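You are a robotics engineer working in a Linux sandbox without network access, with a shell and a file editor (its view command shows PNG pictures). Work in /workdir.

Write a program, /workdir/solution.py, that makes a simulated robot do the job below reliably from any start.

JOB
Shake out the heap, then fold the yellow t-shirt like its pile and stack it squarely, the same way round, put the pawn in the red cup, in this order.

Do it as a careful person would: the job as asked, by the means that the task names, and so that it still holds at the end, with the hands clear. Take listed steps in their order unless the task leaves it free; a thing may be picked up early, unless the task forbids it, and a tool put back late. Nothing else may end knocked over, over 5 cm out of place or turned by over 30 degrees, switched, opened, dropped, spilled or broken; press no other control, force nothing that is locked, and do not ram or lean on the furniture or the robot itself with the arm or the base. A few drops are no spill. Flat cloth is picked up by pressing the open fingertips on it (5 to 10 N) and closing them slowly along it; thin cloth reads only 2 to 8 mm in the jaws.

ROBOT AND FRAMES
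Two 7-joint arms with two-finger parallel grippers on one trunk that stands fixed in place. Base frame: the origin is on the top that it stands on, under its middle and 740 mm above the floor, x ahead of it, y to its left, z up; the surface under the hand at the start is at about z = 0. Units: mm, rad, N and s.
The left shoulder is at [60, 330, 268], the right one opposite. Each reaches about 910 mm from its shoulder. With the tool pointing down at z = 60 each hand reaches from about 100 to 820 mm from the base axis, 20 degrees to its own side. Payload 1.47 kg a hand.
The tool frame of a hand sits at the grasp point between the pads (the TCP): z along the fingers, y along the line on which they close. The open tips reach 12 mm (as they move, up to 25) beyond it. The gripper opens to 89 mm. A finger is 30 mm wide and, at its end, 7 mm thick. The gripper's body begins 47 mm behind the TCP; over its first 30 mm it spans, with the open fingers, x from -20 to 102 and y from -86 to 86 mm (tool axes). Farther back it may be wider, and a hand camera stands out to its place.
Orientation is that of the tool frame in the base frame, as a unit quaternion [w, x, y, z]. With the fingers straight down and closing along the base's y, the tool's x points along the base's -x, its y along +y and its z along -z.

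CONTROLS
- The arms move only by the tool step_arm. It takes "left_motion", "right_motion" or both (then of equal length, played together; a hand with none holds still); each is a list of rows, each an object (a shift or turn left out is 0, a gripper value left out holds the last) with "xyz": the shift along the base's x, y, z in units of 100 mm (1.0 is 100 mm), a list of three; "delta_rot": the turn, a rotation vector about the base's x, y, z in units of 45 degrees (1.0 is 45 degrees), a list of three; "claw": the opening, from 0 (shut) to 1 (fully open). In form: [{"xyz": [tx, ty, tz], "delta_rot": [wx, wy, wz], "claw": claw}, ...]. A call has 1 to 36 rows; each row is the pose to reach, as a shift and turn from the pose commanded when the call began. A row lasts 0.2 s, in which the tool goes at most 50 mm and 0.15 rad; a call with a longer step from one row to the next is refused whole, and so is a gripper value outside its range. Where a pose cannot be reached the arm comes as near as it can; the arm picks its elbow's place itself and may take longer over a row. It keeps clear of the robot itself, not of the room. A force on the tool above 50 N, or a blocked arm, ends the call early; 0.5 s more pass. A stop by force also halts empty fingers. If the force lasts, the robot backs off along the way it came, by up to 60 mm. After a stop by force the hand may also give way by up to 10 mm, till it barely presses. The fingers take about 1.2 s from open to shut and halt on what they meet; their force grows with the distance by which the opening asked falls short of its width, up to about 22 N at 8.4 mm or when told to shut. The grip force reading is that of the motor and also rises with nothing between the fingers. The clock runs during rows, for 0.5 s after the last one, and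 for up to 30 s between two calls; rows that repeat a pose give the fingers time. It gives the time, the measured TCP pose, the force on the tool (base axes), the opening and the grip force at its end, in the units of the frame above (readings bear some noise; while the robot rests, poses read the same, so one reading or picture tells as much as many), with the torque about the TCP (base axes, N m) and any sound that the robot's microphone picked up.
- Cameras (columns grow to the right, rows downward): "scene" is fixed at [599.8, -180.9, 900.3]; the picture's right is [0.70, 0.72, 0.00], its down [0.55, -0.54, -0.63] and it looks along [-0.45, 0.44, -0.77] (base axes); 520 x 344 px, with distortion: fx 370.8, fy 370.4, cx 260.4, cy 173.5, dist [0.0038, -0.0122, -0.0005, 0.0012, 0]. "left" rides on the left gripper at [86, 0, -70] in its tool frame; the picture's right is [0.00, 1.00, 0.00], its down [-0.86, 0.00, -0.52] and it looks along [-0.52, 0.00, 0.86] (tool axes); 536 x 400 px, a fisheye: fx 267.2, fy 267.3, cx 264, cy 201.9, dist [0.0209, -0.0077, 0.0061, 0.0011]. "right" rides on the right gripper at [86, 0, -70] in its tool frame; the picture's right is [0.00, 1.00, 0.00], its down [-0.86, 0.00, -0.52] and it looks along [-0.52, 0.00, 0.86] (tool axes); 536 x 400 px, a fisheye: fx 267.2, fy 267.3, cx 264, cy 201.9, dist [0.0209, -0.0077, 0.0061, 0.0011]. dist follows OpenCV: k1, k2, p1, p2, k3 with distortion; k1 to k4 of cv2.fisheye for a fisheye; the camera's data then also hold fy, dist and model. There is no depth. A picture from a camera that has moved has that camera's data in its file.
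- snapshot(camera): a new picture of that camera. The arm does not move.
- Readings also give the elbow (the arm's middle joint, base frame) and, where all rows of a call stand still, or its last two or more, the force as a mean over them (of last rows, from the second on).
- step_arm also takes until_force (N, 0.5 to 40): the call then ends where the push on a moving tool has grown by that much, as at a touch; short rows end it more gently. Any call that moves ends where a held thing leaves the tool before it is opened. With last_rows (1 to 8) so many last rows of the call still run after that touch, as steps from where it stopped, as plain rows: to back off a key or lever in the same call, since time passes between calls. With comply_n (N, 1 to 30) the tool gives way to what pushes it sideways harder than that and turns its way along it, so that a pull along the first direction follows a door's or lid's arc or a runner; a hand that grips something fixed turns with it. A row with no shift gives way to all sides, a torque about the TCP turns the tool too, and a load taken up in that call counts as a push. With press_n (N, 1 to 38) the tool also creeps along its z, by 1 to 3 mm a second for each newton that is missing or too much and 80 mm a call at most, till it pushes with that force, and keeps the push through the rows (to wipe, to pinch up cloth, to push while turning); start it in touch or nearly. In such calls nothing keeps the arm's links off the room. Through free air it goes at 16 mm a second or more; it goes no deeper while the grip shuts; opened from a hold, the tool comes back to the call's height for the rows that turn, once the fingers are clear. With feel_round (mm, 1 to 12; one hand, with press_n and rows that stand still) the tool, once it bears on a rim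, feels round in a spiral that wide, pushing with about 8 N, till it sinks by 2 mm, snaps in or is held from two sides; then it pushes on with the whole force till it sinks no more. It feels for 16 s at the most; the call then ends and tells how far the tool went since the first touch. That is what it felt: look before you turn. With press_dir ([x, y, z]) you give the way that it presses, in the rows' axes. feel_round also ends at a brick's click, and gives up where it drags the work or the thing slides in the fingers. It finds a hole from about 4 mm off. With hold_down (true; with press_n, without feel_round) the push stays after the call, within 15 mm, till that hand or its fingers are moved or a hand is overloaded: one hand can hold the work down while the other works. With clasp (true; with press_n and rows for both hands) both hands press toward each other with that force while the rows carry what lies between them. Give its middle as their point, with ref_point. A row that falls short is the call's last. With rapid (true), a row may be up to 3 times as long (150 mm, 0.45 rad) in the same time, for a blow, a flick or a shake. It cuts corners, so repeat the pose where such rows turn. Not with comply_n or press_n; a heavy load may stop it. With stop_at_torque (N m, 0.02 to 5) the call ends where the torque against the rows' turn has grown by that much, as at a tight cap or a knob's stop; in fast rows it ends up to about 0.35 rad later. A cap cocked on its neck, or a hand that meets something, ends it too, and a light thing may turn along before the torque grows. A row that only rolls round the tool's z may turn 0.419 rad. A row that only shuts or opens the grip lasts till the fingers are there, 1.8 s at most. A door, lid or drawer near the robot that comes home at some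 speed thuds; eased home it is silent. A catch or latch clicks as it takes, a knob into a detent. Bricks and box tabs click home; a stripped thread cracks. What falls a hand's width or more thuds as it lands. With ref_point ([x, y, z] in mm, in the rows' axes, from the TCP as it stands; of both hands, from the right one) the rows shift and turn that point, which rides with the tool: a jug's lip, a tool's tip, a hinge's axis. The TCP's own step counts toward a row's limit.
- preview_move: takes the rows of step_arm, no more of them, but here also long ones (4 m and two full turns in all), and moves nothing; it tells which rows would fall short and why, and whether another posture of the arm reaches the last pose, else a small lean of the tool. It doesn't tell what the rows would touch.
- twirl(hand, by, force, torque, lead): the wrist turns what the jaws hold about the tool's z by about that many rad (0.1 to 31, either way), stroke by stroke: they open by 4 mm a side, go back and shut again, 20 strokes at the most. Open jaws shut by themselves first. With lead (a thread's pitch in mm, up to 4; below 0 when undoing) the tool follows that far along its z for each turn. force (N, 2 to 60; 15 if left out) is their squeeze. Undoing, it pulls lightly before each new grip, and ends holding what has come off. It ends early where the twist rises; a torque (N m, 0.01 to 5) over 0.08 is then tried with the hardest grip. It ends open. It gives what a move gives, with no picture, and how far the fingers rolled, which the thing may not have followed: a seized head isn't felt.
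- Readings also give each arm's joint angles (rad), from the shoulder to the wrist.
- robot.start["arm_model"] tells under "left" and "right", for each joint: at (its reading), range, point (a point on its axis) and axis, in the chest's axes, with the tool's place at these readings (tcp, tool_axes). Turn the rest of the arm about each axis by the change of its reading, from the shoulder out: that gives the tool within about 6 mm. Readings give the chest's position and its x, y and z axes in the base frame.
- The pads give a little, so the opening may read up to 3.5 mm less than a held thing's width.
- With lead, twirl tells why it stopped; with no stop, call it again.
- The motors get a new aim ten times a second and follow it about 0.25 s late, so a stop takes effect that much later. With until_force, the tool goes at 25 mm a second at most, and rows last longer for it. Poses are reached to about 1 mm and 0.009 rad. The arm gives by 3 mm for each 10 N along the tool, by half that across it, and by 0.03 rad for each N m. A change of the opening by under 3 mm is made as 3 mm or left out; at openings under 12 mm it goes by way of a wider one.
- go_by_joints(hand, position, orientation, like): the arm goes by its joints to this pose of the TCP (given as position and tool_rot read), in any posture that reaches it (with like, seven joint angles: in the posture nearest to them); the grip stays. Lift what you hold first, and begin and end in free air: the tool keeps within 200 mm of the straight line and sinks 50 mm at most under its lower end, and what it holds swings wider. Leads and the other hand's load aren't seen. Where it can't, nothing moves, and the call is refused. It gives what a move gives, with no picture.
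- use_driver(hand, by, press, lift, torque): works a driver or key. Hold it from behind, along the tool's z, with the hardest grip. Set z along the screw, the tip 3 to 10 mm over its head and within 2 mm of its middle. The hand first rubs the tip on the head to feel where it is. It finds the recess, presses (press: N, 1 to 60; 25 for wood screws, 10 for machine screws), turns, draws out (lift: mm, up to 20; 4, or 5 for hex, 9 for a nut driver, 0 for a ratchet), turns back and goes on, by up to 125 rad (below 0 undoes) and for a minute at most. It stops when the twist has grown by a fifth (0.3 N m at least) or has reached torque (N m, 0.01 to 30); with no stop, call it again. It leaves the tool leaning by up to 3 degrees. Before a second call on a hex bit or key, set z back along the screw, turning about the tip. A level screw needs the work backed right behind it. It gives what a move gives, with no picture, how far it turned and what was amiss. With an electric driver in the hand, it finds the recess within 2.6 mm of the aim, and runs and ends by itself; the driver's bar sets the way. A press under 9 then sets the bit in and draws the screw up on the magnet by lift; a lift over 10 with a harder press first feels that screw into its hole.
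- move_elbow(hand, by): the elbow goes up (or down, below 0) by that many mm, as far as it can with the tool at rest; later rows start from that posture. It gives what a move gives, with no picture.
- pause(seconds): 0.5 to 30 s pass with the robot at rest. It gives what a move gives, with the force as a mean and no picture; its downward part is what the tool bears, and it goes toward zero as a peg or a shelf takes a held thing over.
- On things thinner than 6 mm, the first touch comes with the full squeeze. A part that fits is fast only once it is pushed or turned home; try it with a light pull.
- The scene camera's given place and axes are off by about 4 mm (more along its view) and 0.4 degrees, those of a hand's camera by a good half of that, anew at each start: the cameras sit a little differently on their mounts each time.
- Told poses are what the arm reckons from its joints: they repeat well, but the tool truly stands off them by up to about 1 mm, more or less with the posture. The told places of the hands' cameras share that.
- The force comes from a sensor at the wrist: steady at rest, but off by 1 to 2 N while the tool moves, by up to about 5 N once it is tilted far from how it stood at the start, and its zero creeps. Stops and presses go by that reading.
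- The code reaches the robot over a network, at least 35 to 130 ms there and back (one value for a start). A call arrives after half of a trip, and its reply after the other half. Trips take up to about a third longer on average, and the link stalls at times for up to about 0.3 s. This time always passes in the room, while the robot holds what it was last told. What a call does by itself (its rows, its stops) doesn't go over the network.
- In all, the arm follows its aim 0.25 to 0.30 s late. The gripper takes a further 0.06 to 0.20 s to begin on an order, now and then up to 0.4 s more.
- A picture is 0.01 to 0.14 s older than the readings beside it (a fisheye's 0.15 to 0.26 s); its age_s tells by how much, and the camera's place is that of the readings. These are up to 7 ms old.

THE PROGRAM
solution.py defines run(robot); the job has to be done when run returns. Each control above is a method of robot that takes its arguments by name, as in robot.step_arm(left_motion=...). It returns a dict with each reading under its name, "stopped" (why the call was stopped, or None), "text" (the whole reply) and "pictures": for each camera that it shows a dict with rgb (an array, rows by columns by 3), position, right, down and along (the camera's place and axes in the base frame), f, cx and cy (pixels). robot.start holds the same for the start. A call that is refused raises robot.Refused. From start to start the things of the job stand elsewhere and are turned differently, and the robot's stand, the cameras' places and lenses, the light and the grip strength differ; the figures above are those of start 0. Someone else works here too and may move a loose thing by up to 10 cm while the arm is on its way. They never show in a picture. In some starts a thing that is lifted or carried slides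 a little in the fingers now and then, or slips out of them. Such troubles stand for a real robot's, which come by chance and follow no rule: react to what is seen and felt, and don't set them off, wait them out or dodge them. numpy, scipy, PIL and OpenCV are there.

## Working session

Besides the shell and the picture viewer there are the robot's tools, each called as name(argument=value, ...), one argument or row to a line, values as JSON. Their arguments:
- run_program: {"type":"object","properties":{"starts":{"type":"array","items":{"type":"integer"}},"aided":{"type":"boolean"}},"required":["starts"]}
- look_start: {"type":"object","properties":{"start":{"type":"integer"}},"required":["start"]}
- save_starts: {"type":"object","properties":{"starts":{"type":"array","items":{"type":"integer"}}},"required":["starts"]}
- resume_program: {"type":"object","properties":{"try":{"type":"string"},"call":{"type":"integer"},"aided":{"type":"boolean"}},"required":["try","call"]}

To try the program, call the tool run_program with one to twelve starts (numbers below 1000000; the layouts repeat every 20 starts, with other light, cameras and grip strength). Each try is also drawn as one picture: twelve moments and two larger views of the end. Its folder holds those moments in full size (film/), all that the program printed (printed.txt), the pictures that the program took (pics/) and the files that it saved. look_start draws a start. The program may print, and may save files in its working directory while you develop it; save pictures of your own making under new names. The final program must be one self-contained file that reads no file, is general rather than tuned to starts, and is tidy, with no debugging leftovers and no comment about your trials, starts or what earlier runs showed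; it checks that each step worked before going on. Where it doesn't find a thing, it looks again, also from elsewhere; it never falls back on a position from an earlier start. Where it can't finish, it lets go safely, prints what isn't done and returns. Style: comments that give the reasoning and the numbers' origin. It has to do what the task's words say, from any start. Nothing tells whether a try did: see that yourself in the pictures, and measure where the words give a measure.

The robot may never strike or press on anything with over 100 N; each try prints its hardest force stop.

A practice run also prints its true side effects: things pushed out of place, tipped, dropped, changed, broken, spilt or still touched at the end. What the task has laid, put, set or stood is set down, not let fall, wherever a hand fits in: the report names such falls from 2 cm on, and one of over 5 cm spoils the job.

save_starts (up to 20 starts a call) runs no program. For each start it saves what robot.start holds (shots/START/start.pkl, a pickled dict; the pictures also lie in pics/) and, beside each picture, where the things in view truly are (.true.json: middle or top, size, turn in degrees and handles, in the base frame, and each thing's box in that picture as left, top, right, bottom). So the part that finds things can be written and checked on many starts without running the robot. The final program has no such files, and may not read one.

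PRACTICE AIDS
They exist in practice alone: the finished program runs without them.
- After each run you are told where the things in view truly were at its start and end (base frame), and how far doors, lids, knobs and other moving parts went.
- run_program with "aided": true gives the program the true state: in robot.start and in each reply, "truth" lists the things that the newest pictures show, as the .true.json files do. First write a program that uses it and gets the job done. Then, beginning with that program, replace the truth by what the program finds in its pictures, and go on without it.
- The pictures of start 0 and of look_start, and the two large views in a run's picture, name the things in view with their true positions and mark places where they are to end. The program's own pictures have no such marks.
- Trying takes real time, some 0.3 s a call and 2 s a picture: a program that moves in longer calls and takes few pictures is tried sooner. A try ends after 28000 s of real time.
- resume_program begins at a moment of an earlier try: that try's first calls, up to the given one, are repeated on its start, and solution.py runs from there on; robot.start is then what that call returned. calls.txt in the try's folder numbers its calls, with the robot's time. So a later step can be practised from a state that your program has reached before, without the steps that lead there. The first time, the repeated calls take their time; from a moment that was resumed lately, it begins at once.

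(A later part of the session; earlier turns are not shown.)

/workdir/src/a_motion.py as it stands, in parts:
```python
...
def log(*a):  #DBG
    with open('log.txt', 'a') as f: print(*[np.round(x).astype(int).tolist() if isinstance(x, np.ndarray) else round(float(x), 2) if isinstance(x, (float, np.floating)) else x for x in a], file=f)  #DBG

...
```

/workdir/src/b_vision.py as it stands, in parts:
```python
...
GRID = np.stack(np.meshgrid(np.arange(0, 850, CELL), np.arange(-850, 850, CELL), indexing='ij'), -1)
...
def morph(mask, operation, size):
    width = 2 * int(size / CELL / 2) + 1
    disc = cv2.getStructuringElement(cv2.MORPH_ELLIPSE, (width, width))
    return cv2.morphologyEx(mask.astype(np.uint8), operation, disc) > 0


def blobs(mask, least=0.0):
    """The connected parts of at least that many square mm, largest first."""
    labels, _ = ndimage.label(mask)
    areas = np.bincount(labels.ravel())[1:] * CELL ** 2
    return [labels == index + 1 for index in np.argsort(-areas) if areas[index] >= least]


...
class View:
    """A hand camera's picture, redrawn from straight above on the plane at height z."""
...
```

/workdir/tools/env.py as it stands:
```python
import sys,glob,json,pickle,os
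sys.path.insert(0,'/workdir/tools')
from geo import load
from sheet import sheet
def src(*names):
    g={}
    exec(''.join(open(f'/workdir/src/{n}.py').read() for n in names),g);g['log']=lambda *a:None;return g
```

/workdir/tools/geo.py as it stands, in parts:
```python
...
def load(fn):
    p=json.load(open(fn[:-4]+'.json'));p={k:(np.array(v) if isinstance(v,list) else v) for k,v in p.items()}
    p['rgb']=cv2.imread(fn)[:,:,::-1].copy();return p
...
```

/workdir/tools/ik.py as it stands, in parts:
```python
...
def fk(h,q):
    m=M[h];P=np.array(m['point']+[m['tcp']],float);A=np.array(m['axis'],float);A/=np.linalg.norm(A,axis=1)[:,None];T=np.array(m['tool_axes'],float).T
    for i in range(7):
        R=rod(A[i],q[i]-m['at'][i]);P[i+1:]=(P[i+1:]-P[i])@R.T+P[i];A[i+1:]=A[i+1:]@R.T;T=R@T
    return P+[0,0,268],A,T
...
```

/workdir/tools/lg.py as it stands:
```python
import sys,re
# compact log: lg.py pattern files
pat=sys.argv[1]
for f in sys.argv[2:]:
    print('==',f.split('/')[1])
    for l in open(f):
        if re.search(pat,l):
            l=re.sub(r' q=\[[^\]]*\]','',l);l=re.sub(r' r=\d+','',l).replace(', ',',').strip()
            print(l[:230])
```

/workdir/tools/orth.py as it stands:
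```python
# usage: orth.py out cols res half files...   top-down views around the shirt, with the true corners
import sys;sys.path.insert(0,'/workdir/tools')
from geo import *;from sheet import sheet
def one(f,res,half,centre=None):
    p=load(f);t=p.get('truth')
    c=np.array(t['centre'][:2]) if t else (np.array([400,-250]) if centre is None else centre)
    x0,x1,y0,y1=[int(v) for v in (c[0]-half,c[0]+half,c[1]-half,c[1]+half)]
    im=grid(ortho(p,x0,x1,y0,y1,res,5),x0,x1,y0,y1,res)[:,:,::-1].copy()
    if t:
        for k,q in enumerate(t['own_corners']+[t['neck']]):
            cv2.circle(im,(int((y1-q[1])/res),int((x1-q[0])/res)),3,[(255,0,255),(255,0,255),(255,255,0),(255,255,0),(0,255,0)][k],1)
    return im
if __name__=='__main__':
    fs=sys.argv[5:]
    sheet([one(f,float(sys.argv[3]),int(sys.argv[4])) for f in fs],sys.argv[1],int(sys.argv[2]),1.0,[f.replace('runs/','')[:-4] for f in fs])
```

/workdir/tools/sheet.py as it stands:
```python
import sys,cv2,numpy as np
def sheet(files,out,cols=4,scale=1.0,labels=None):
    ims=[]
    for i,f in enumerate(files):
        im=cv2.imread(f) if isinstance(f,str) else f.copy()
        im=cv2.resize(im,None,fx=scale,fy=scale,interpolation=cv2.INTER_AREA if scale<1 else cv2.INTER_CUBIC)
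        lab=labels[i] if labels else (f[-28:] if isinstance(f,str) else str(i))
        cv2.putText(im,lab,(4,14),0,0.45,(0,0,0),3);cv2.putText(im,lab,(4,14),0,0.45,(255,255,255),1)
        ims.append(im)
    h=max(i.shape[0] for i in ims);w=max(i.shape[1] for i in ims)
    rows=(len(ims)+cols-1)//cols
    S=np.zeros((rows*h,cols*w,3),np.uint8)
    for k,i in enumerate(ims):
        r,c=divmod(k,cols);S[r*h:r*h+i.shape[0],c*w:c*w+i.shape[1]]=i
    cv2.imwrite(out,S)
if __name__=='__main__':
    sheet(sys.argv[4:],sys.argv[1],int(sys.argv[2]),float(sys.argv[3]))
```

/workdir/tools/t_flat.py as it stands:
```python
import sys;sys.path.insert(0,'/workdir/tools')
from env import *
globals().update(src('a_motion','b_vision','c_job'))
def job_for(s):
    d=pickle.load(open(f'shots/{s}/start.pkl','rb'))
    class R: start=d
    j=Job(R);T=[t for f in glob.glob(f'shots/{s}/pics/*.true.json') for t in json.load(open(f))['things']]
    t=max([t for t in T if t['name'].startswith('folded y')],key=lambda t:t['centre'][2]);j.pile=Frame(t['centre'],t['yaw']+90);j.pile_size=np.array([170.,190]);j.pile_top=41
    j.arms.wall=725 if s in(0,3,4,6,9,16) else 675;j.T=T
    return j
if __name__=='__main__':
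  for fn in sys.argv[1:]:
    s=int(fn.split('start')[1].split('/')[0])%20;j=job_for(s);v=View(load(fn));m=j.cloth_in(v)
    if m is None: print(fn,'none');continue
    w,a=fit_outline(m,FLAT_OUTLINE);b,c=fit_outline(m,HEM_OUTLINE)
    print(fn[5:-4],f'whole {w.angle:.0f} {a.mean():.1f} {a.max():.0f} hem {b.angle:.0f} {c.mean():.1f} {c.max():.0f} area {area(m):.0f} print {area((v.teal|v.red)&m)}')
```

View /workdir/view/a.png

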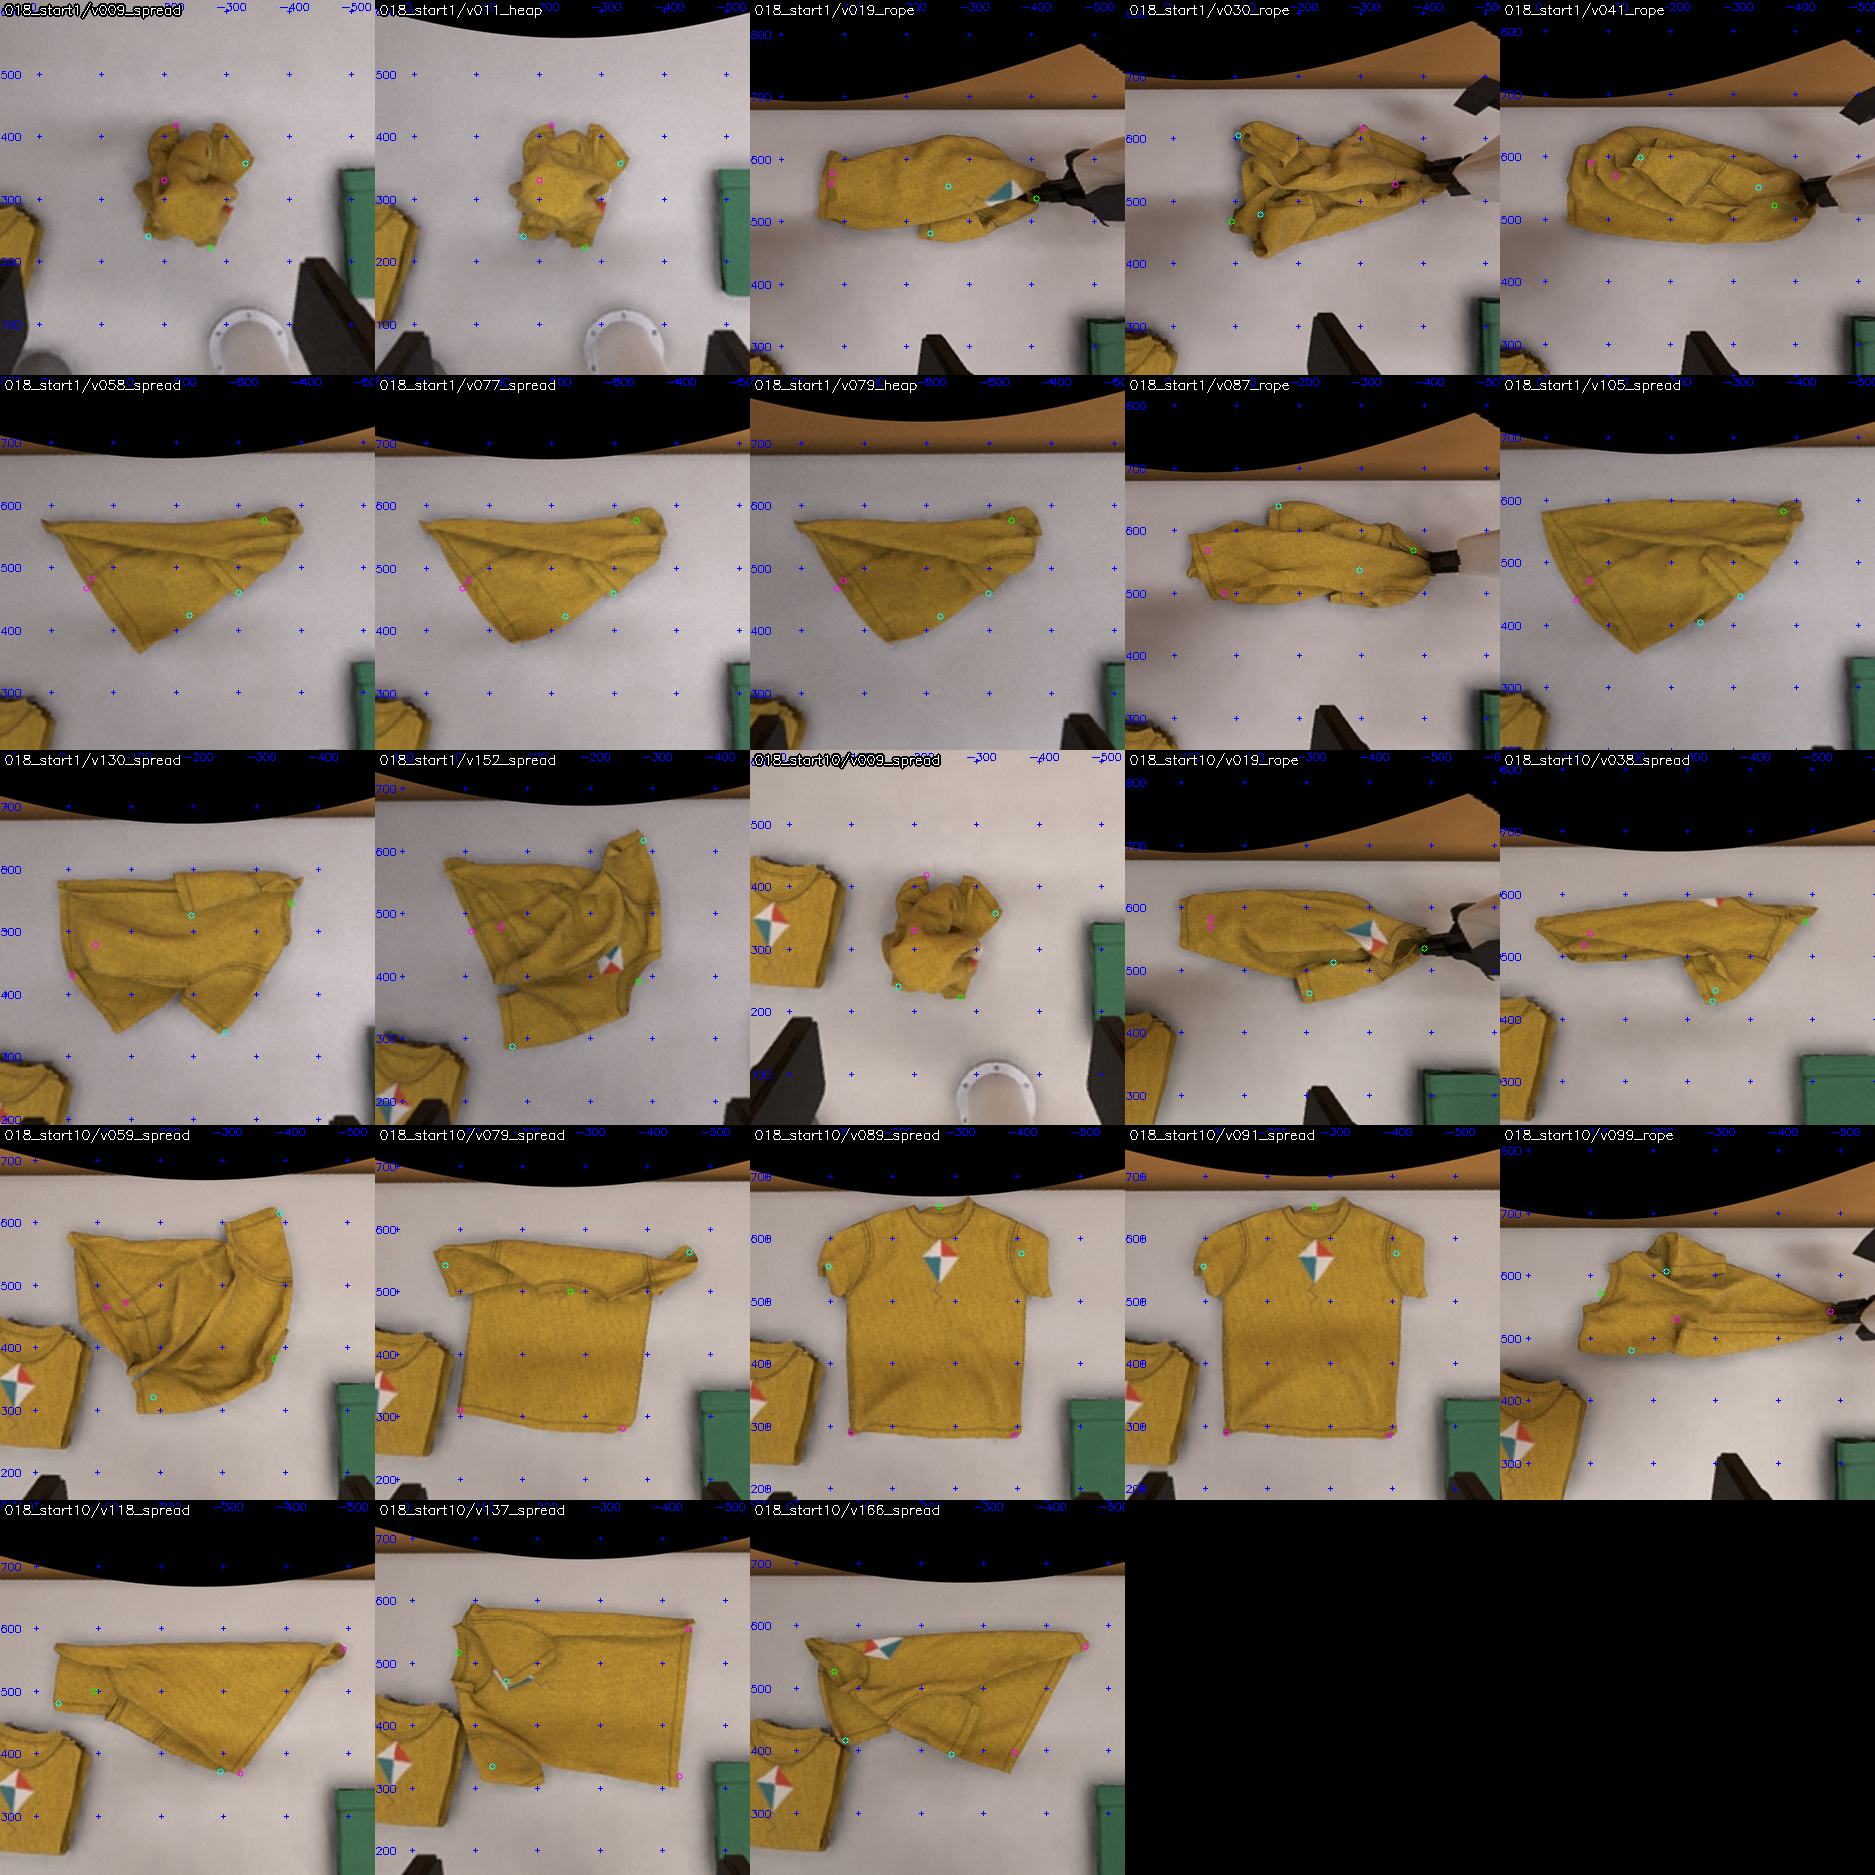

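View /workdir/view/b.png

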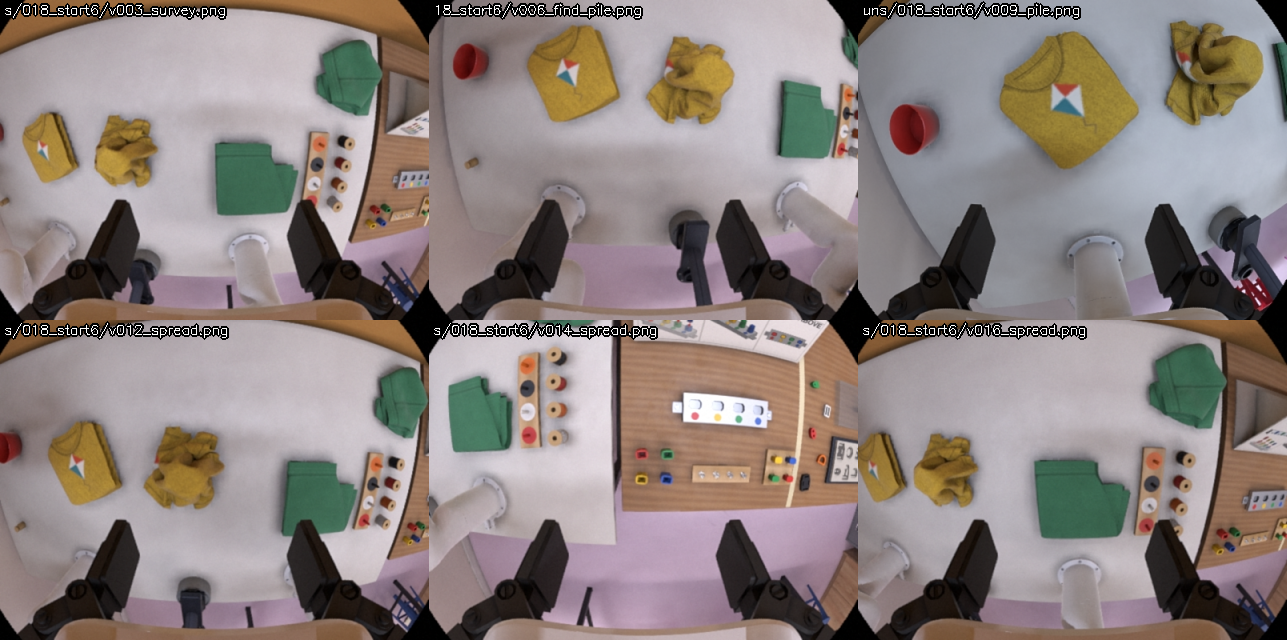

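```bash
cd /workdir; for s in 3 9 19; do python3 tools/lg.py '^wall|^pile |SETBACK|STOP|^tips|STRAIN|REFUSED|^spread \[|^rope|^half|^sleeves|^strip|^packet|^placed|^left behind|^tighten' runs/018_start$s/log.txt | sed 's/\[(array.*//' | cut -c1-190 | head -60; done
```

```text
== 018_start3
pile [405,106] 8.88 [166,190] 34.45 kite [405,105] 9.75 
wall 730.0 lane -180.0 1.5
spread [] whole [494,-160] -160.92 83.75 173.4 hem [348,-257] 63.75 32.31 74.59 area 25344.0 print 8.0
tips [298,-116] [274,-228] [468,-232] [368,-102]
rope [708,-26] [-73,-69] 387.96
half 207
spread ['ends'] whole [465,-1] -73.01 15.05 48.42 hem [465,-7] -71.39 10.34 29.81 area 83636.0 print 0.0
sleeves [344,-62] [1,0] [640,-378] [0,1]
half 225
spread ['ends','sleeves'] whole [479,-9] -82.07 18.68 85.96 hem [357,-168] 2.36 1.84 7.22 area 85016.0 print 0.0
spread ['ends','sleeves','hem'] whole [323,-181] -0.88 2.39 11.22 hem [324,-181] -0.65 2.09 10.15 area 110332.0 print 632.0
rope [586,-4] [-35,-94] 391.62
half 216
spread ['ends'] whole [490,-347] 68.48 25.19 84.04 hem [494,-338] 56.29 9.95 58.07 area 76620.0 print 0.0
sleeves [632,24] [-1,-1] [398,-272] [1,0]
half 198
spread ['ends','sleeves'] whole [516,-9] -83.29 20.97 53.53 hem [510,-11] -79.98 16.81 51.39 area 75460.0 print 0.0
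sleeves [392,-56] [1,0] [614,-390] [0,1]
half 234
spread ['ends','sleeves','sleeves'] whole [500,-338] 74.52 26.54 80.72 hem [414,-165] -9.14 12.41 53.07 area 69156.0 print 0.0
tips [614,66] [608,-400] [400,-318] [634,-344]
rope [558,24] [23,-97] 420.45
half 225
spread ['ends'] whole [337,-173] 2.93 8.96 45.76 hem [341,-173] 3.1 1.78 7.92 area 105680.0 print 0.0
spread ['ends','hem'] whole [324,-178] -1.12 2.25 6.82 hem [324,-177] -0.7 1.64 5.89 area 110700.0 print 0.0
strip [191,387] half 87.09 [84,87,87,96,100,102,105,107,107,105,104,101,101,97,94,92] [90,90,89,91,91,88,84,77,75,73,68,66,61,59,57,52]
tighten 1 190 107.15 22.06
strip [181,384] half 87.09 [80,81,81,86,88,90,91,89,89,90,92,95,95,93,91,90] [90,90,91,91,91,90,86,81,79,77,72,68,65,63,59,54]
packet [602,-167] 7.28 [190,193] 0.89
pile [405,106] 9.9 [166,189] 34.45 kite [405,105] 10.68 
packet [586,-181] 45.0 [187,190] 0.9
left behind left 0.0 1.0 1.0
left behind right 0.0 1.0 1.0
placed [-97,-91] [90,111] 
[266] t=485.8 swing L[301,295,348,-4,12,3] F[0,0,0] o=89.0 ey=415 STOP stopped (left hand): the arm was blocked (forearm on something outside); the commanded pose is now the measure NOTE har
== 018_start9
pile [308,103] -12.77 [168,191] 28.61 kite [309,103] -12.65 
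wall 728.0 lane -185.0 1.75
spread [] whole [253,-225] 21.21 84.45 174.92 hem [386,-118] -112.23 33.44 77.86 area 24840.0 print 4.0
tips [442,-262] [466,-152] [274,-146] [376,-276]
rope [640,32] [-39,-92] 434.97
half 234
spread ['ends'] whole [343,-185] -2.49 6.24 18.22 hem [347,-187] -1.17 2.55 14.44 area 110552.0 print 568.0
spread ['ends','hem'] whole [322,-185] -2.1 4.03 14.5 hem [322,-183] -2.13 2.62 8.38 area 110448.0 print 636.0
rope [654,-4] [-41,-91] 401.82
half 225
spread ['ends'] whole [491,-342] 67.3 28.0 93.01 hem [499,-334] 54.42 11.15 65.6 area 72916.0 print 0.0
sleeves [614,26] [0,-1] [406,-264] [1,0]
half 180
spread ['ends','sleeves'] whole [503,-4] -83.24 19.73 47.9 hem [504,-355] 80.17 14.88 44.63 area 78560.0 print 0.0
sleeves [618,6] [0,-1] [374,-330] [1,1]
half 225
spread ['ends','sleeves','sleeves'] whole [499,-341] 62.06 43.99 115.07 hem [511,-123] -38.67 13.61 71.97 area 47244.0 print 0.0
tips [604,-428] [636,4] [448,-242] [624,-366]
rope [618,22] [21,-98] 423.34
half 216
spread ['ends'] whole [500,-332] 70.24 33.5 100.55 hem [468,-122] -28.72 11.15 42.42 area 59372.0 print 380.0
sleeves [614,34] [0,-1] [418,-254] [1,0]
half 180
spread ['ends','sleeves'] whole [519,-355] 75.9 26.98 72.58 hem [526,-347] 87.6 13.72 56.65 area 63568.0 print 0.0
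sleeves [666,12] [0,-1] [388,-284] [1,0]
half 216
spread ['ends','sleeves','sleeves'] whole [479,-332] 56.29 28.12 118.05 hem [472,-305] 43.8 9.35 46.41 area 65720.0 print 480.0
tips [594,-422] [654,8] [594,2] [396,-212]
rope [638,18] [-20,-98] 421.25
half 225
spread ['ends'] whole [496,-320] 75.31 17.33 59.65 hem [498,-316] 75.29 11.63 33.39 area 82488.0 print 576.0
sleeves [640,60] [-1,-1] [372,-286] [1,1]
half 234
spread ['ends','sleeves'] whole [462,-31] -73.43 20.59 98.8 hem [365,-202] 11.7 3.81 10.17 area 81616.0 print 0.0
spread ['ends','sleeves','hem'] whole [323,-186] 1.68 4.18 19.56 hem [325,-183] -0.69 2.95 16.54 area 108656.0 print 0.0
strip [185,386] half 88.09 [87,89,92,93,97,99,100,102,101,100,100,99,99,96,94,91] [87,87,85,84,83,83,82,77,73,68,62,57,53,48,41,42]
tighten 1 170 101.51 15.43
strip [176,384] half 88.09 [82,81,79,76,75,75,72,69,76,84,89,93,94,94,94,93] [87,87,86,86,85,86,86,83,79,74,70,63,59,52,45,41]
packet [599,-169] 10.71 [172,207] 0.84
pile [309,104] -12.25 [168,192] 28.61 kite [309,103] -11.02 
packet [579,-183] 26.57 [175,201] 0.82
left behind left 0.0 1.0 1.0
left behind right 0.0 1.0 1.0
placed [-82,-92] [102,102] 
[344] t=624.7 swing L[303,294,349,-4,12,2] F[0,0,0] o=88.3 ey=428 STOP stopped (left hand): the arm was blocked (forearm on something outside); the commanded pose is now the measure NOTE har
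== 018_start19
pile [327,-3] -17.99 [165,187] 35.62 kite [328,-4] -18.32 
wall 674.0 lane -295.0 7.25
spread [] whole [199,-275] 20.7 84.82 175.74 hem [332,-168] -112.62 33.1 78.51 area 24896.0 print 60.0
tips [390,-310] [412,-202] [222,-188] [274,-140]
rope [560,-80] [-42,-91] 430.46
half 225
spread ['ends'] whole [418,-116] -79.63 18.43 79.0 hem [287,-276] 0.09 1.92 11.05 area 92496.0 print 412.0
spread ['ends','hem'] whole [274,-299] -2.17 4.18 24.89 hem [275,-299] -1.59 1.83 10.11 area 109956.0 print 532.0
rope [596,-130] [-63,-78] 385.27
half 216
spread ['ends'] whole [429,-448] 73.32 25.09 59.92 hem [441,-435] 56.34 11.7 65.77 area 71624.0 print 0.0
sleeves [578,-82] [0,-1] [336,-366] [1,0]
half 198
spread ['ends','sleeves'] whole [441,-441] 74.76 22.13 56.78 hem [353,-266] -10.02 12.4 45.36 area 74904.0 print 0.0
sleeves [588,-82] [0,-1] [322,-406] [1,0]
half 216
spread ['ends','sleeves','sleeves'] whole [444,-430] 63.25 38.06 114.38 hem [430,-246] -26.15 11.24 39.8 area 54232.0 print 0.0
tips [574,-74] [548,-506] [380,-362] [590,-136]
rope [510,-150] [55,-83] 361.0
rope [550,-128] [-55,-84] 382.23
half 216
spread ['ends'] whole [454,-415] 71.93 38.53 88.1 hem [421,-201] -21.73 8.78 37.73 area 55072.0 print 208.0
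sleeves [564,-58] [0,-1] [374,-348] [1,1]
half 189
spread ['ends','sleeves'] whole [435,-420] 73.54 27.28 72.95 hem [346,-241] -9.4 6.1 22.08 area 68976.0 print 4.0
sleeves [556,-92] [0,-1] [330,-378] [1,1]
half 216
spread ['ends','sleeves','sleeves'] whole [466,-431] 67.37 53.04 119.1 hem [482,-386] 29.75 14.49 92.74 area 38972.0 print 0.0
tips [562,-498] [538,-68] [606,-142] [528,-150]
rope [492,-108] [10,-100] 404.59
half 216
spread ['ends'] whole [436,-467] 73.86 22.94 56.44 hem [440,-459] 59.26 9.91 59.02 area 77556.0 print 0.0
sleeves [568,-98] [-1,-1] [340,-400] [1,0]
half 198
spread ['ends','sleeves'] whole [435,-115] -79.55 19.46 49.54 hem [424,-119] -79.43 14.24 60.77 area 78592.0 print 0.0
sleeves [308,-170] [1,0] [556,-484] [0,1]
half 234
spread ['ends','sleeves','sleeves'] whole [438,-464] 67.53 29.15 96.63 hem [374,-291] -10.33 11.4 44.83 area 65140.0 print 0.0
tips [556,-82] [544,-538] [354,-432] [582,-144]
rope [482,-128] [54,-84] 385.66
half 198
spread ['ends'] whole [430,-88] -80.65 19.9 87.18 hem [439,-381] 84.75 2.87 25.19 area 82624.0 print 0.0
sleeves [564,-68] [-1,-1] [298,-366] [1,1]
half 225
spread ['ends','sleeves'] whole [438,-419] 68.25 29.59 95.25 hem [390,-242] -18.05 11.11 36.58 area 64252.0 print 72.0
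sleeves [538,-46] [0,-1] [348,-392] [1,1]
half 225
SETBACK the shirt does not come to lie flat
[359] t=649.2 swing L[400,157,341,1,10,-4] F[0,0,0] o=88.8 ey=369 STOP stopped (left hand): the arm was blocked (forearm on something outside); the commanded pose is now the measure NOTE har
```

```bash
cd /workdir; for s in 1 4 5 18; do echo == $s; grep -B12 'SETBACK.*pinched' runs/018_start$s/log.txt | grep -E 'pinch|^sleeves|^rope' | grep -v SETB | sed -E 's/ r=[0-9]+//; s/ q=\[[^]]*\]//g; s/, /,/g' | cut -c1-170; done
```

```text
== 1
[61] t=116.8 pinch L[372,-142,4,-96,0,0] F[0,0,0] o=30.2  
[62] t=118.6 pinch L[387,-145,1,-96,0,0] F[0,0,6] o=2.5  
[64] t=121.9 pinch R[561,-395,5,-4,0,0] F[0,1,4] o=30.2  
[65] t=123.6 pinch R[563,-380,5,-4,0,0] F[0,0,4] o=0.0  
[69] t=129.8 pinch R[562,-390,5,-4,0,0] F[0,0,3] o=39.6  
[70] t=131.7 pinch R[564,-370,5,-4,1,0] F[0,1,5] o=0.7  
== 4
[111] t=212.5 pinch R[365,-312,4,93,0,0] F[0,0,0] o=30.0 L[352,-58,8,-87,1,-15] F[0,0,0] o=30.4  
[112] t=214.2 pinch R[382,-310,2,93,0,0] F[-1,0,8] o=2.3 L[367,-58,5,-87,1,-15] F[0,0,0] o=0.7  
[117] t=222.3 pinch R[369,-312,4,93,0,0] F[0,0,0] o=38.0 L[355,-58,6,-87,1,-15] F[0,0,0] o=38.3  
[118] t=224.1 pinch R[389,-311,2,93,0,0] F[-1,0,9] o=2.3 L[375,-59,4,-87,1,-15] F[-3,1,7] o=1.3  
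== 5
rope [664,-34] [-59,-81] 406.63
[110] t=214.1 pinch L[660,-39,14,-36,36,-26] F[-1,0,1] o=30.0  
[111] t=215.8 pinch L[652,-53,13,-36,36,-27] F[-1,0,2] o=0.0  
[115] t=221.8 pinch L[657,-45,12,-36,32,-24] F[-1,0,-1] o=39.5  
[116] t=223.7 pinch L[648,-62,12,-36,33,-24] F[-2,1,4] o=1.1  
== 18
sleeves [558,58] [0,-1] [374,-186] [1,0]
[106] t=192.9 pinch L[558,52,7,-13,0,0] F[-1,0,4] o=29.5  
[107] t=194.6 pinch L[555,37,5,-13,0,0] F[-1,1,5] o=0.0  
[111] t=202.6 pinch L[555,46,6,-13,0,0] F[-1,0,4] o=40.3  
[112] t=204.5 pinch L[553,27,6,-13,0,0] F[-1,1,7] o=1.4  
```

```bash
cd /workdir; python3 tools/orth.py view/a.png 6 1.5 230 $(ls runs/018_start3/v*{side,fix,packet,spun}.png 2>/dev/null| sort) $(ls runs/018_start9/v*{side,fix,packet,spun}.png | sort) $(ls runs/018_start4/v*spread.png | sed -n '2,4p;6p'); python3 tools/sheet.py view/b.png 4 0.9 $(ls runs/018_start3/v*{lifted,hang,placed}.png) $(ls runs/018_start9/v*{lifted,hang,placed}.png)
```

```text
(no output)
```

View /workdir/view/a.png

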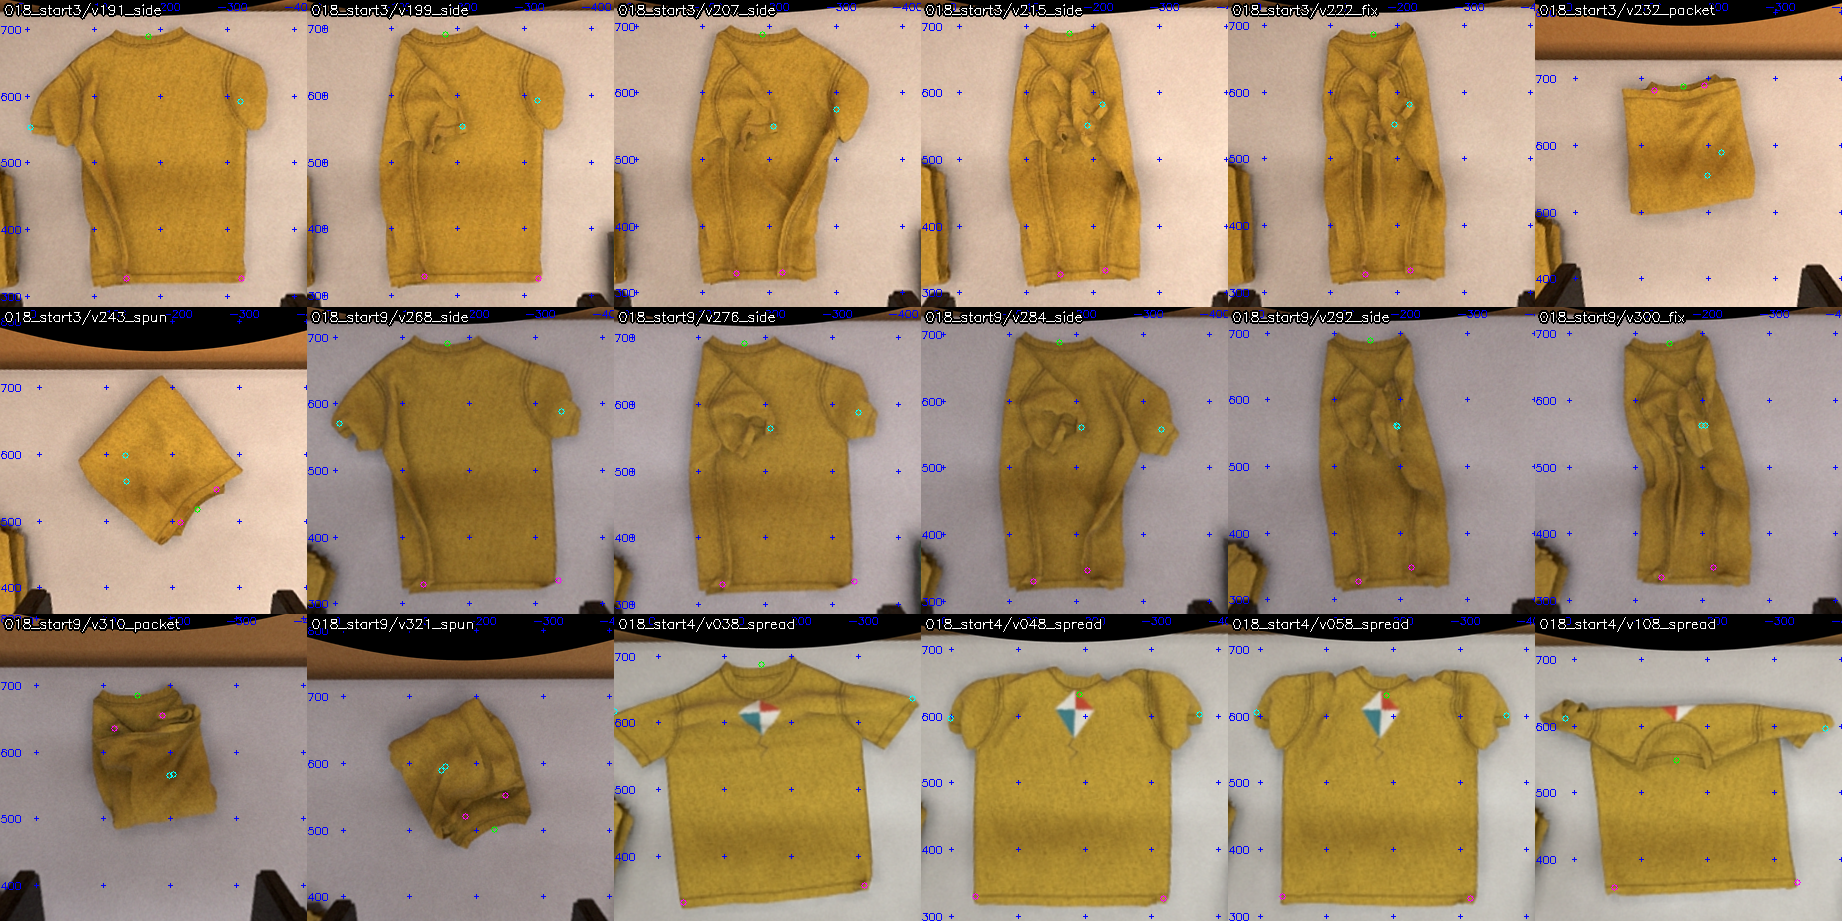

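View /workdir/view/b.png

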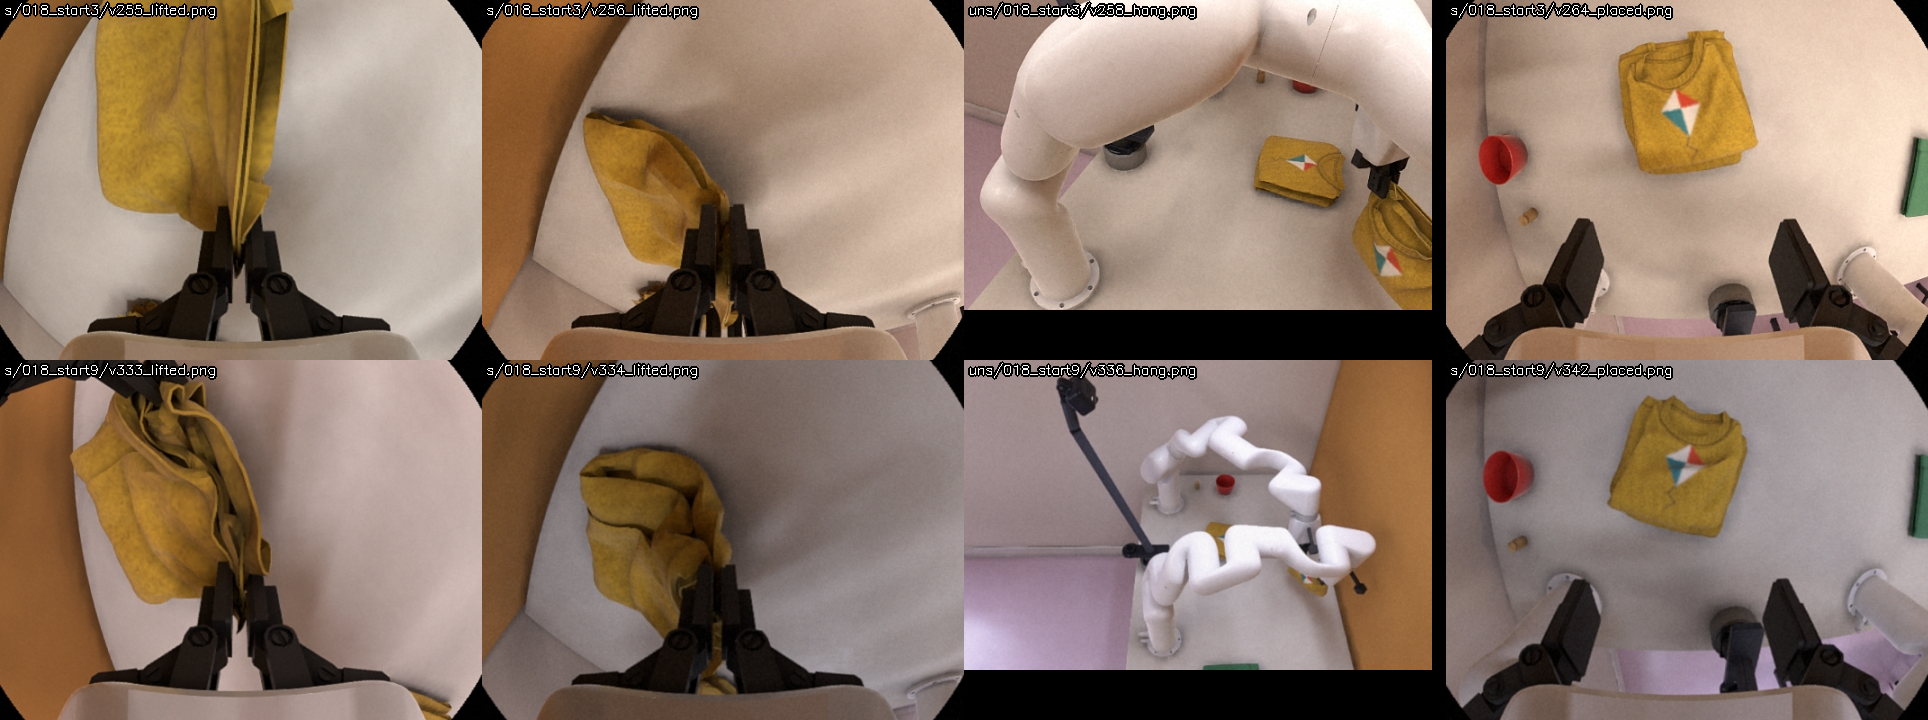

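```bash
cd /workdir; cat tools/ik.py | head -60; grep -h 'ey=' runs/018_*/log.txt | sed -E 's/ r=[0-9]+//; s/, /,/g; s/ R\[.*q=\[[^]]*\] ey/ ey/; s/F\[[^]]*\] o=[0-9.]+//' | cut -c1-150 | awk 'NR%3==0' | head -40; grep -h 'swing L.*STOP' runs/018_*/log.txt | sed -E 's/ r=[0-9]+//; s/, /,/g; s/F\[[^]]*\] o=[0-9.]+//' | cut -c1-110
```

```text
import pickle,numpy as np
from scipy.spatial.transform import Rotation as Rot
START=pickle.load(open('/workdir/shots/1/start.pkl','rb'));M=START['arm_model']
def rod(a,t):
    K=np.array([[0,-a[2],a[1]],[a[2],0,-a[0]],[-a[1],a[0],0]]);return np.eye(3)+np.sin(t)*K+(1-np.cos(t))*K@K
def fk(h,q):
    m=M[h];P=np.array(m['point']+[m['tcp']],float);A=np.array(m['axis'],float);A/=np.linalg.norm(A,axis=1)[:,None];T=np.array(m['tool_axes'],float).T
    for i in range(7):
        R=rod(A[i],q[i]-m['at'][i]);P[i+1:]=(P[i+1:]-P[i])@R.T+P[i];A[i+1:]=A[i+1:]@R.T;T=R@T
    return P+[0,0,268],A,T
def ik(h,q,pos,R,free=range(7),n=40):
    q=np.array(q,float);free=list(free)
    for _ in range(n):
        P,A,T=fk(h,q);e=np.r_[(pos-P[7])/300,Rot.from_matrix(R@T.T).as_rotvec()]
        if np.linalg.norm(e)<1e-3: break
        J=np.vstack([np.cross(A,P[7]-P[:7]).T/300,A.T])[:,free]
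        d=J.T@np.linalg.solve(J@J.T+1e-4*np.eye(6),e);q[free]+=d*min(1,0.3/np.abs(d).max())
    return q,np.linalg.norm(e),P
[1] t=3.9 swing ey=370 
[359] t=649.2 swing L[400,157,341,1,10,-4]  q=[0.4,-0.5,0.0,2.2,-0.0,1.3,0.5] ey=369 STOP stopped (left hand): the arm was blocked (forearm on somethi
[266] t=485.8 swing L[301,295,348,-4,12,3]  q=[0.4,-1.0,-0.1,2.4,-0.2,1.5,0.3] ey=415 STOP stopped (left hand): the arm was blocked (forearm on someth
[32] t=56.0 lay_by_tips L[289,0,325,-43,-11,-15]  q=[1.4,-0.4,-0.5,2.1,0.1,1.3,0.1] ey=403 STOP stopped in row 6 (left hand): the arm was blocked; the
[344] t=624.7 swing L[303,294,349,-4,12,2]  q=[0.5,-1.0,-0.1,2.4,-0.2,1.5,0.3] ey=428 STOP stopped (left hand): the arm was blocked (forearm on someth
[157] t=287.7 swing L[368,292,351,-10,7,3]  q=[0.2,-0.7,-0.0,2.2,-0.1,1.5,0.0]  STOP stopped (left hand): the 
[182] t=322.3 swing L[364,289,350,-10,8,4]  q=[0.2,-0.7,-0.0,2.2,-0.1,1.5,0.1]  STOP stopped (left hand): the 
[117] t=215.9 swing L[410,167,318,-8,5,-3]  q=[0.6,-0.4,-0.1,2.1,-0.0,1.3,0.3] ey=371 STOP stopped (left hand)
[359] t=649.2 swing L[400,157,341,1,10,-4]  q=[0.4,-0.5,0.0,2.2,-0.0,1.3,0.5] ey=369 STOP stopped (left hand):
[126] t=218.5 swing L[364,123,276,-26,-11,-14]  q=[0.7,-0.3,-0.2,2.2,0.2,1.4,-0.1] ey=370 STOP stopped (left h
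[266] t=485.8 swing L[301,295,348,-4,12,3]  q=[0.4,-1.0,-0.1,2.4,-0.2,1.5,0.3] ey=415 STOP stopped (left hand)
[124] t=236.6 swing L[323,198,308,-26,11,-3]  q=[0.6,-0.8,-0.1,2.5,-0.1,1.3,0.1] ey=432 STOP stopped (left han
[122] t=234.6 swing L[444,51,341,-29,13,-28]  q=[0.7,-0.4,-0.2,2.2,0.3,0.9,-0.1] ey=383 STOP stopped (left han
[344] t=624.7 swing L[303,294,349,-4,12,2]  q=[0.5,-1.0,-0.1,2.4,-0.2,1.5,0.3] ey=428 STOP stopped (left hand)
```

```bash
cd /workdir; python3 - <<'E'
import sys;sys.path.insert(0,'tools')
from t_flat import *
for fn in sorted(glob.glob('runs/018_start*/v00[39]_*.png')+glob.glob('runs/018_start*/v01[2]_spread.png')):
    s=int(fn.split('start')[1].split('/')[0])%20;v=View(load(fn))
    out=[]
    for b in blobs(morph(v.yellow,cv2.MORPH_OPEN,6),4000):
        c=np.median(v.rgb[b],0);m=GRID[b].mean(0)
        ring=morph(b,cv2.MORPH_DILATE,40)&~morph(b,cv2.MORPH_DILATE,16)&v.seen
        out.append(f'({m[0]:.0f},{m[1]:.0f}) {c[1]/c[0]:.2f}/{c[2]/c[0]:.2f} p{v.pale[ring].mean():.1f}')
    print(fn[9:-4],*out,sep=' | ')
E
```

```text
start0/v003_survey | (555,-514) 0.74/0.44 p0.9 | (398,300) 0.83/0.36 p1.0 | (373,23) 0.81/0.33 p1.0
start0/v009_pile | (371,-17) 0.81/0.35 p1.0 | (401,291) 0.81/0.31 p0.9
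start0/v012_spread | (257,-757) 0.79/0.58 p0.8 | (398,299) 0.81/0.32 p1.0 | (376,12) 0.78/0.30 p1.0 | (755,349) 0.72/0.41 p1.0 | (753,-449) 0.74/0.41 p1.0
start1/v009_spread | (327,-243) 0.80/0.33 p1.0 | (237,125) 0.82/0.34 p1.0 | (706,205) 0.72/0.40 p1.0 | (709,-583) 0.74/0.42 p1.0
start10/v009_spread | (343,19) 0.82/0.34 p1.0 | (323,-238) 0.79/0.32 p1.0 | (702,130) 0.72/0.40 p1.0 | (703,-667) 0.73/0.41 p1.0
start16/v003_survey | (546,-517) 0.75/0.48 p0.9 | (387,323) 0.84/0.37 p1.0 | (365,16) 0.82/0.36 p1.0
start16/v009_pile | (362,-29) 0.82/0.36 p1.0 | (394,311) 0.82/0.32 p0.9
start16/v012_spread | (262,-759) 0.76/0.55 p0.8 | (388,321) 0.82/0.34 p1.0 | (365,11) 0.80/0.35 p1.0 | (752,343) 0.73/0.42 p1.0 | (754,-453) 0.72/0.40 p1.0
start18/v009_spread | (313,-240) 0.80/0.33 p1.0 | (228,142) 0.82/0.33 p1.0 | (705,231) 0.73/0.41 p1.0 | (704,-560) 0.72/0.41 p1.0 | (266,-744) 0.76/0.54 p0.8
start19/v009_spread | (322,6) 0.82/0.32 p1.0 | (313,-237) 0.80/0.33 p1.0 | (699,-689) 0.73/0.41 p1.0 | (700,101) 0.72/0.40 p1.0
start2/v009_spread | (313,-238) 0.81/0.34 p1.0 | (247,130) 0.83/0.33 p0.9 | (703,-575) 0.73/0.41 p1.0 | (703,216) 0.71/0.39 p1.0
start3/v003_survey | (765,-220) 0.73/0.41 p1.0 | (399,112) 0.83/0.33 p1.0 | (377,-191) 0.81/0.32 p1.0
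start4/v009_heap | (418,151) 0.83/0.34 p1.0 | (358,-189) 0.84/0.37 p1.0
start5/v009_spread | (281,83) 0.81/0.32 p0.9 | (323,-238) 0.79/0.32 p1.0 | (700,-605) 0.73/0.42 p1.0 | (700,190) 0.72/0.40 p1.0
start6/v003_survey | (572,-482) 0.73/0.44 p0.8 | (384,277) 0.83/0.37 p1.0 | (364,10) 0.81/0.37 p1.0
start6/v009_pile | (361,-31) 0.83/0.37 p1.0 | (387,276) 0.83/0.33 p0.9
start6/v012_spread | (249,-770) 0.78/0.59 p0.8 | (385,278) 0.82/0.34 p1.0 | (363,8) 0.80/0.35 p1.0 | (750,340) 0.71/0.40 p1.0 | (753,-454) 0.72/0.41 p1.0
start9/v003_survey | (764,-204) 0.73/0.42 p1.0 | (313,119) 0.83/0.34 p0.9 | (367,-187) 0.81/0.35 p1.0
```

```bash
cd /workdir; sed -n 1,3p runs/018_start1/calls.txt | cut -c1-300; tail -2 runs/018_start1/calls.txt | cut -c1-600; python3 - <<'E'
import sys,re,glob;sys.path.insert(0,'tools')
from ik import *
print({k:np.round(v,2).tolist() for k,v in M['left'].items()})
for f in sorted(glob.glob('runs/0*/log.txt')):
    for l in open(f):
        if 'STOP' in l and 'left hand' in l and ('blocked' in l):
            m=re.search(r'L\[([^\]]*)\].*?q=\[([^\]]*)\]',l)
            if not m: continue
            q=np.array(eval(m[2]));p=np.array(eval(m[1]),float)
            P,A,T=fk('left',q)
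            ey=re.search(r'ey=(\d+)',l)
            print(f[5:-8],q,'E',P[3].round(),'ey',ey and ey[1],'axis',A[3].round(2),'fore',A[4].round(2),'P5',P[4].round())
for s in range(20):
    d=pickle.load(open(f'shots/{s}/start.pkl','rb'));print(s,np.round(d['left_position']),np.round(d['left_joint angles'],2),np.round(d['left_elbow']))
E
```

```text
1 4.0 s go_by_joints
2 4.1 s snapshot
3 8.0 s go_by_joints
156 285.3 s go_by_joints
157 287.7 s go_by_jointsTraceback (most recent call last):
  File "<stdin>", line 3, in <module>
    return _wrapfunc(a, 'round', decimals=decimals, out=out)
    return _wrapit(obj, method, *args, **kwds)
    result = getattr(arr, method)(*args, **kwds)
numpy._core._exceptions._UFuncOutputCastingError: Cannot cast ufunc 'multiply' output from dtype('float64') to dtype('bool') with casting rule 'same_kind'
```

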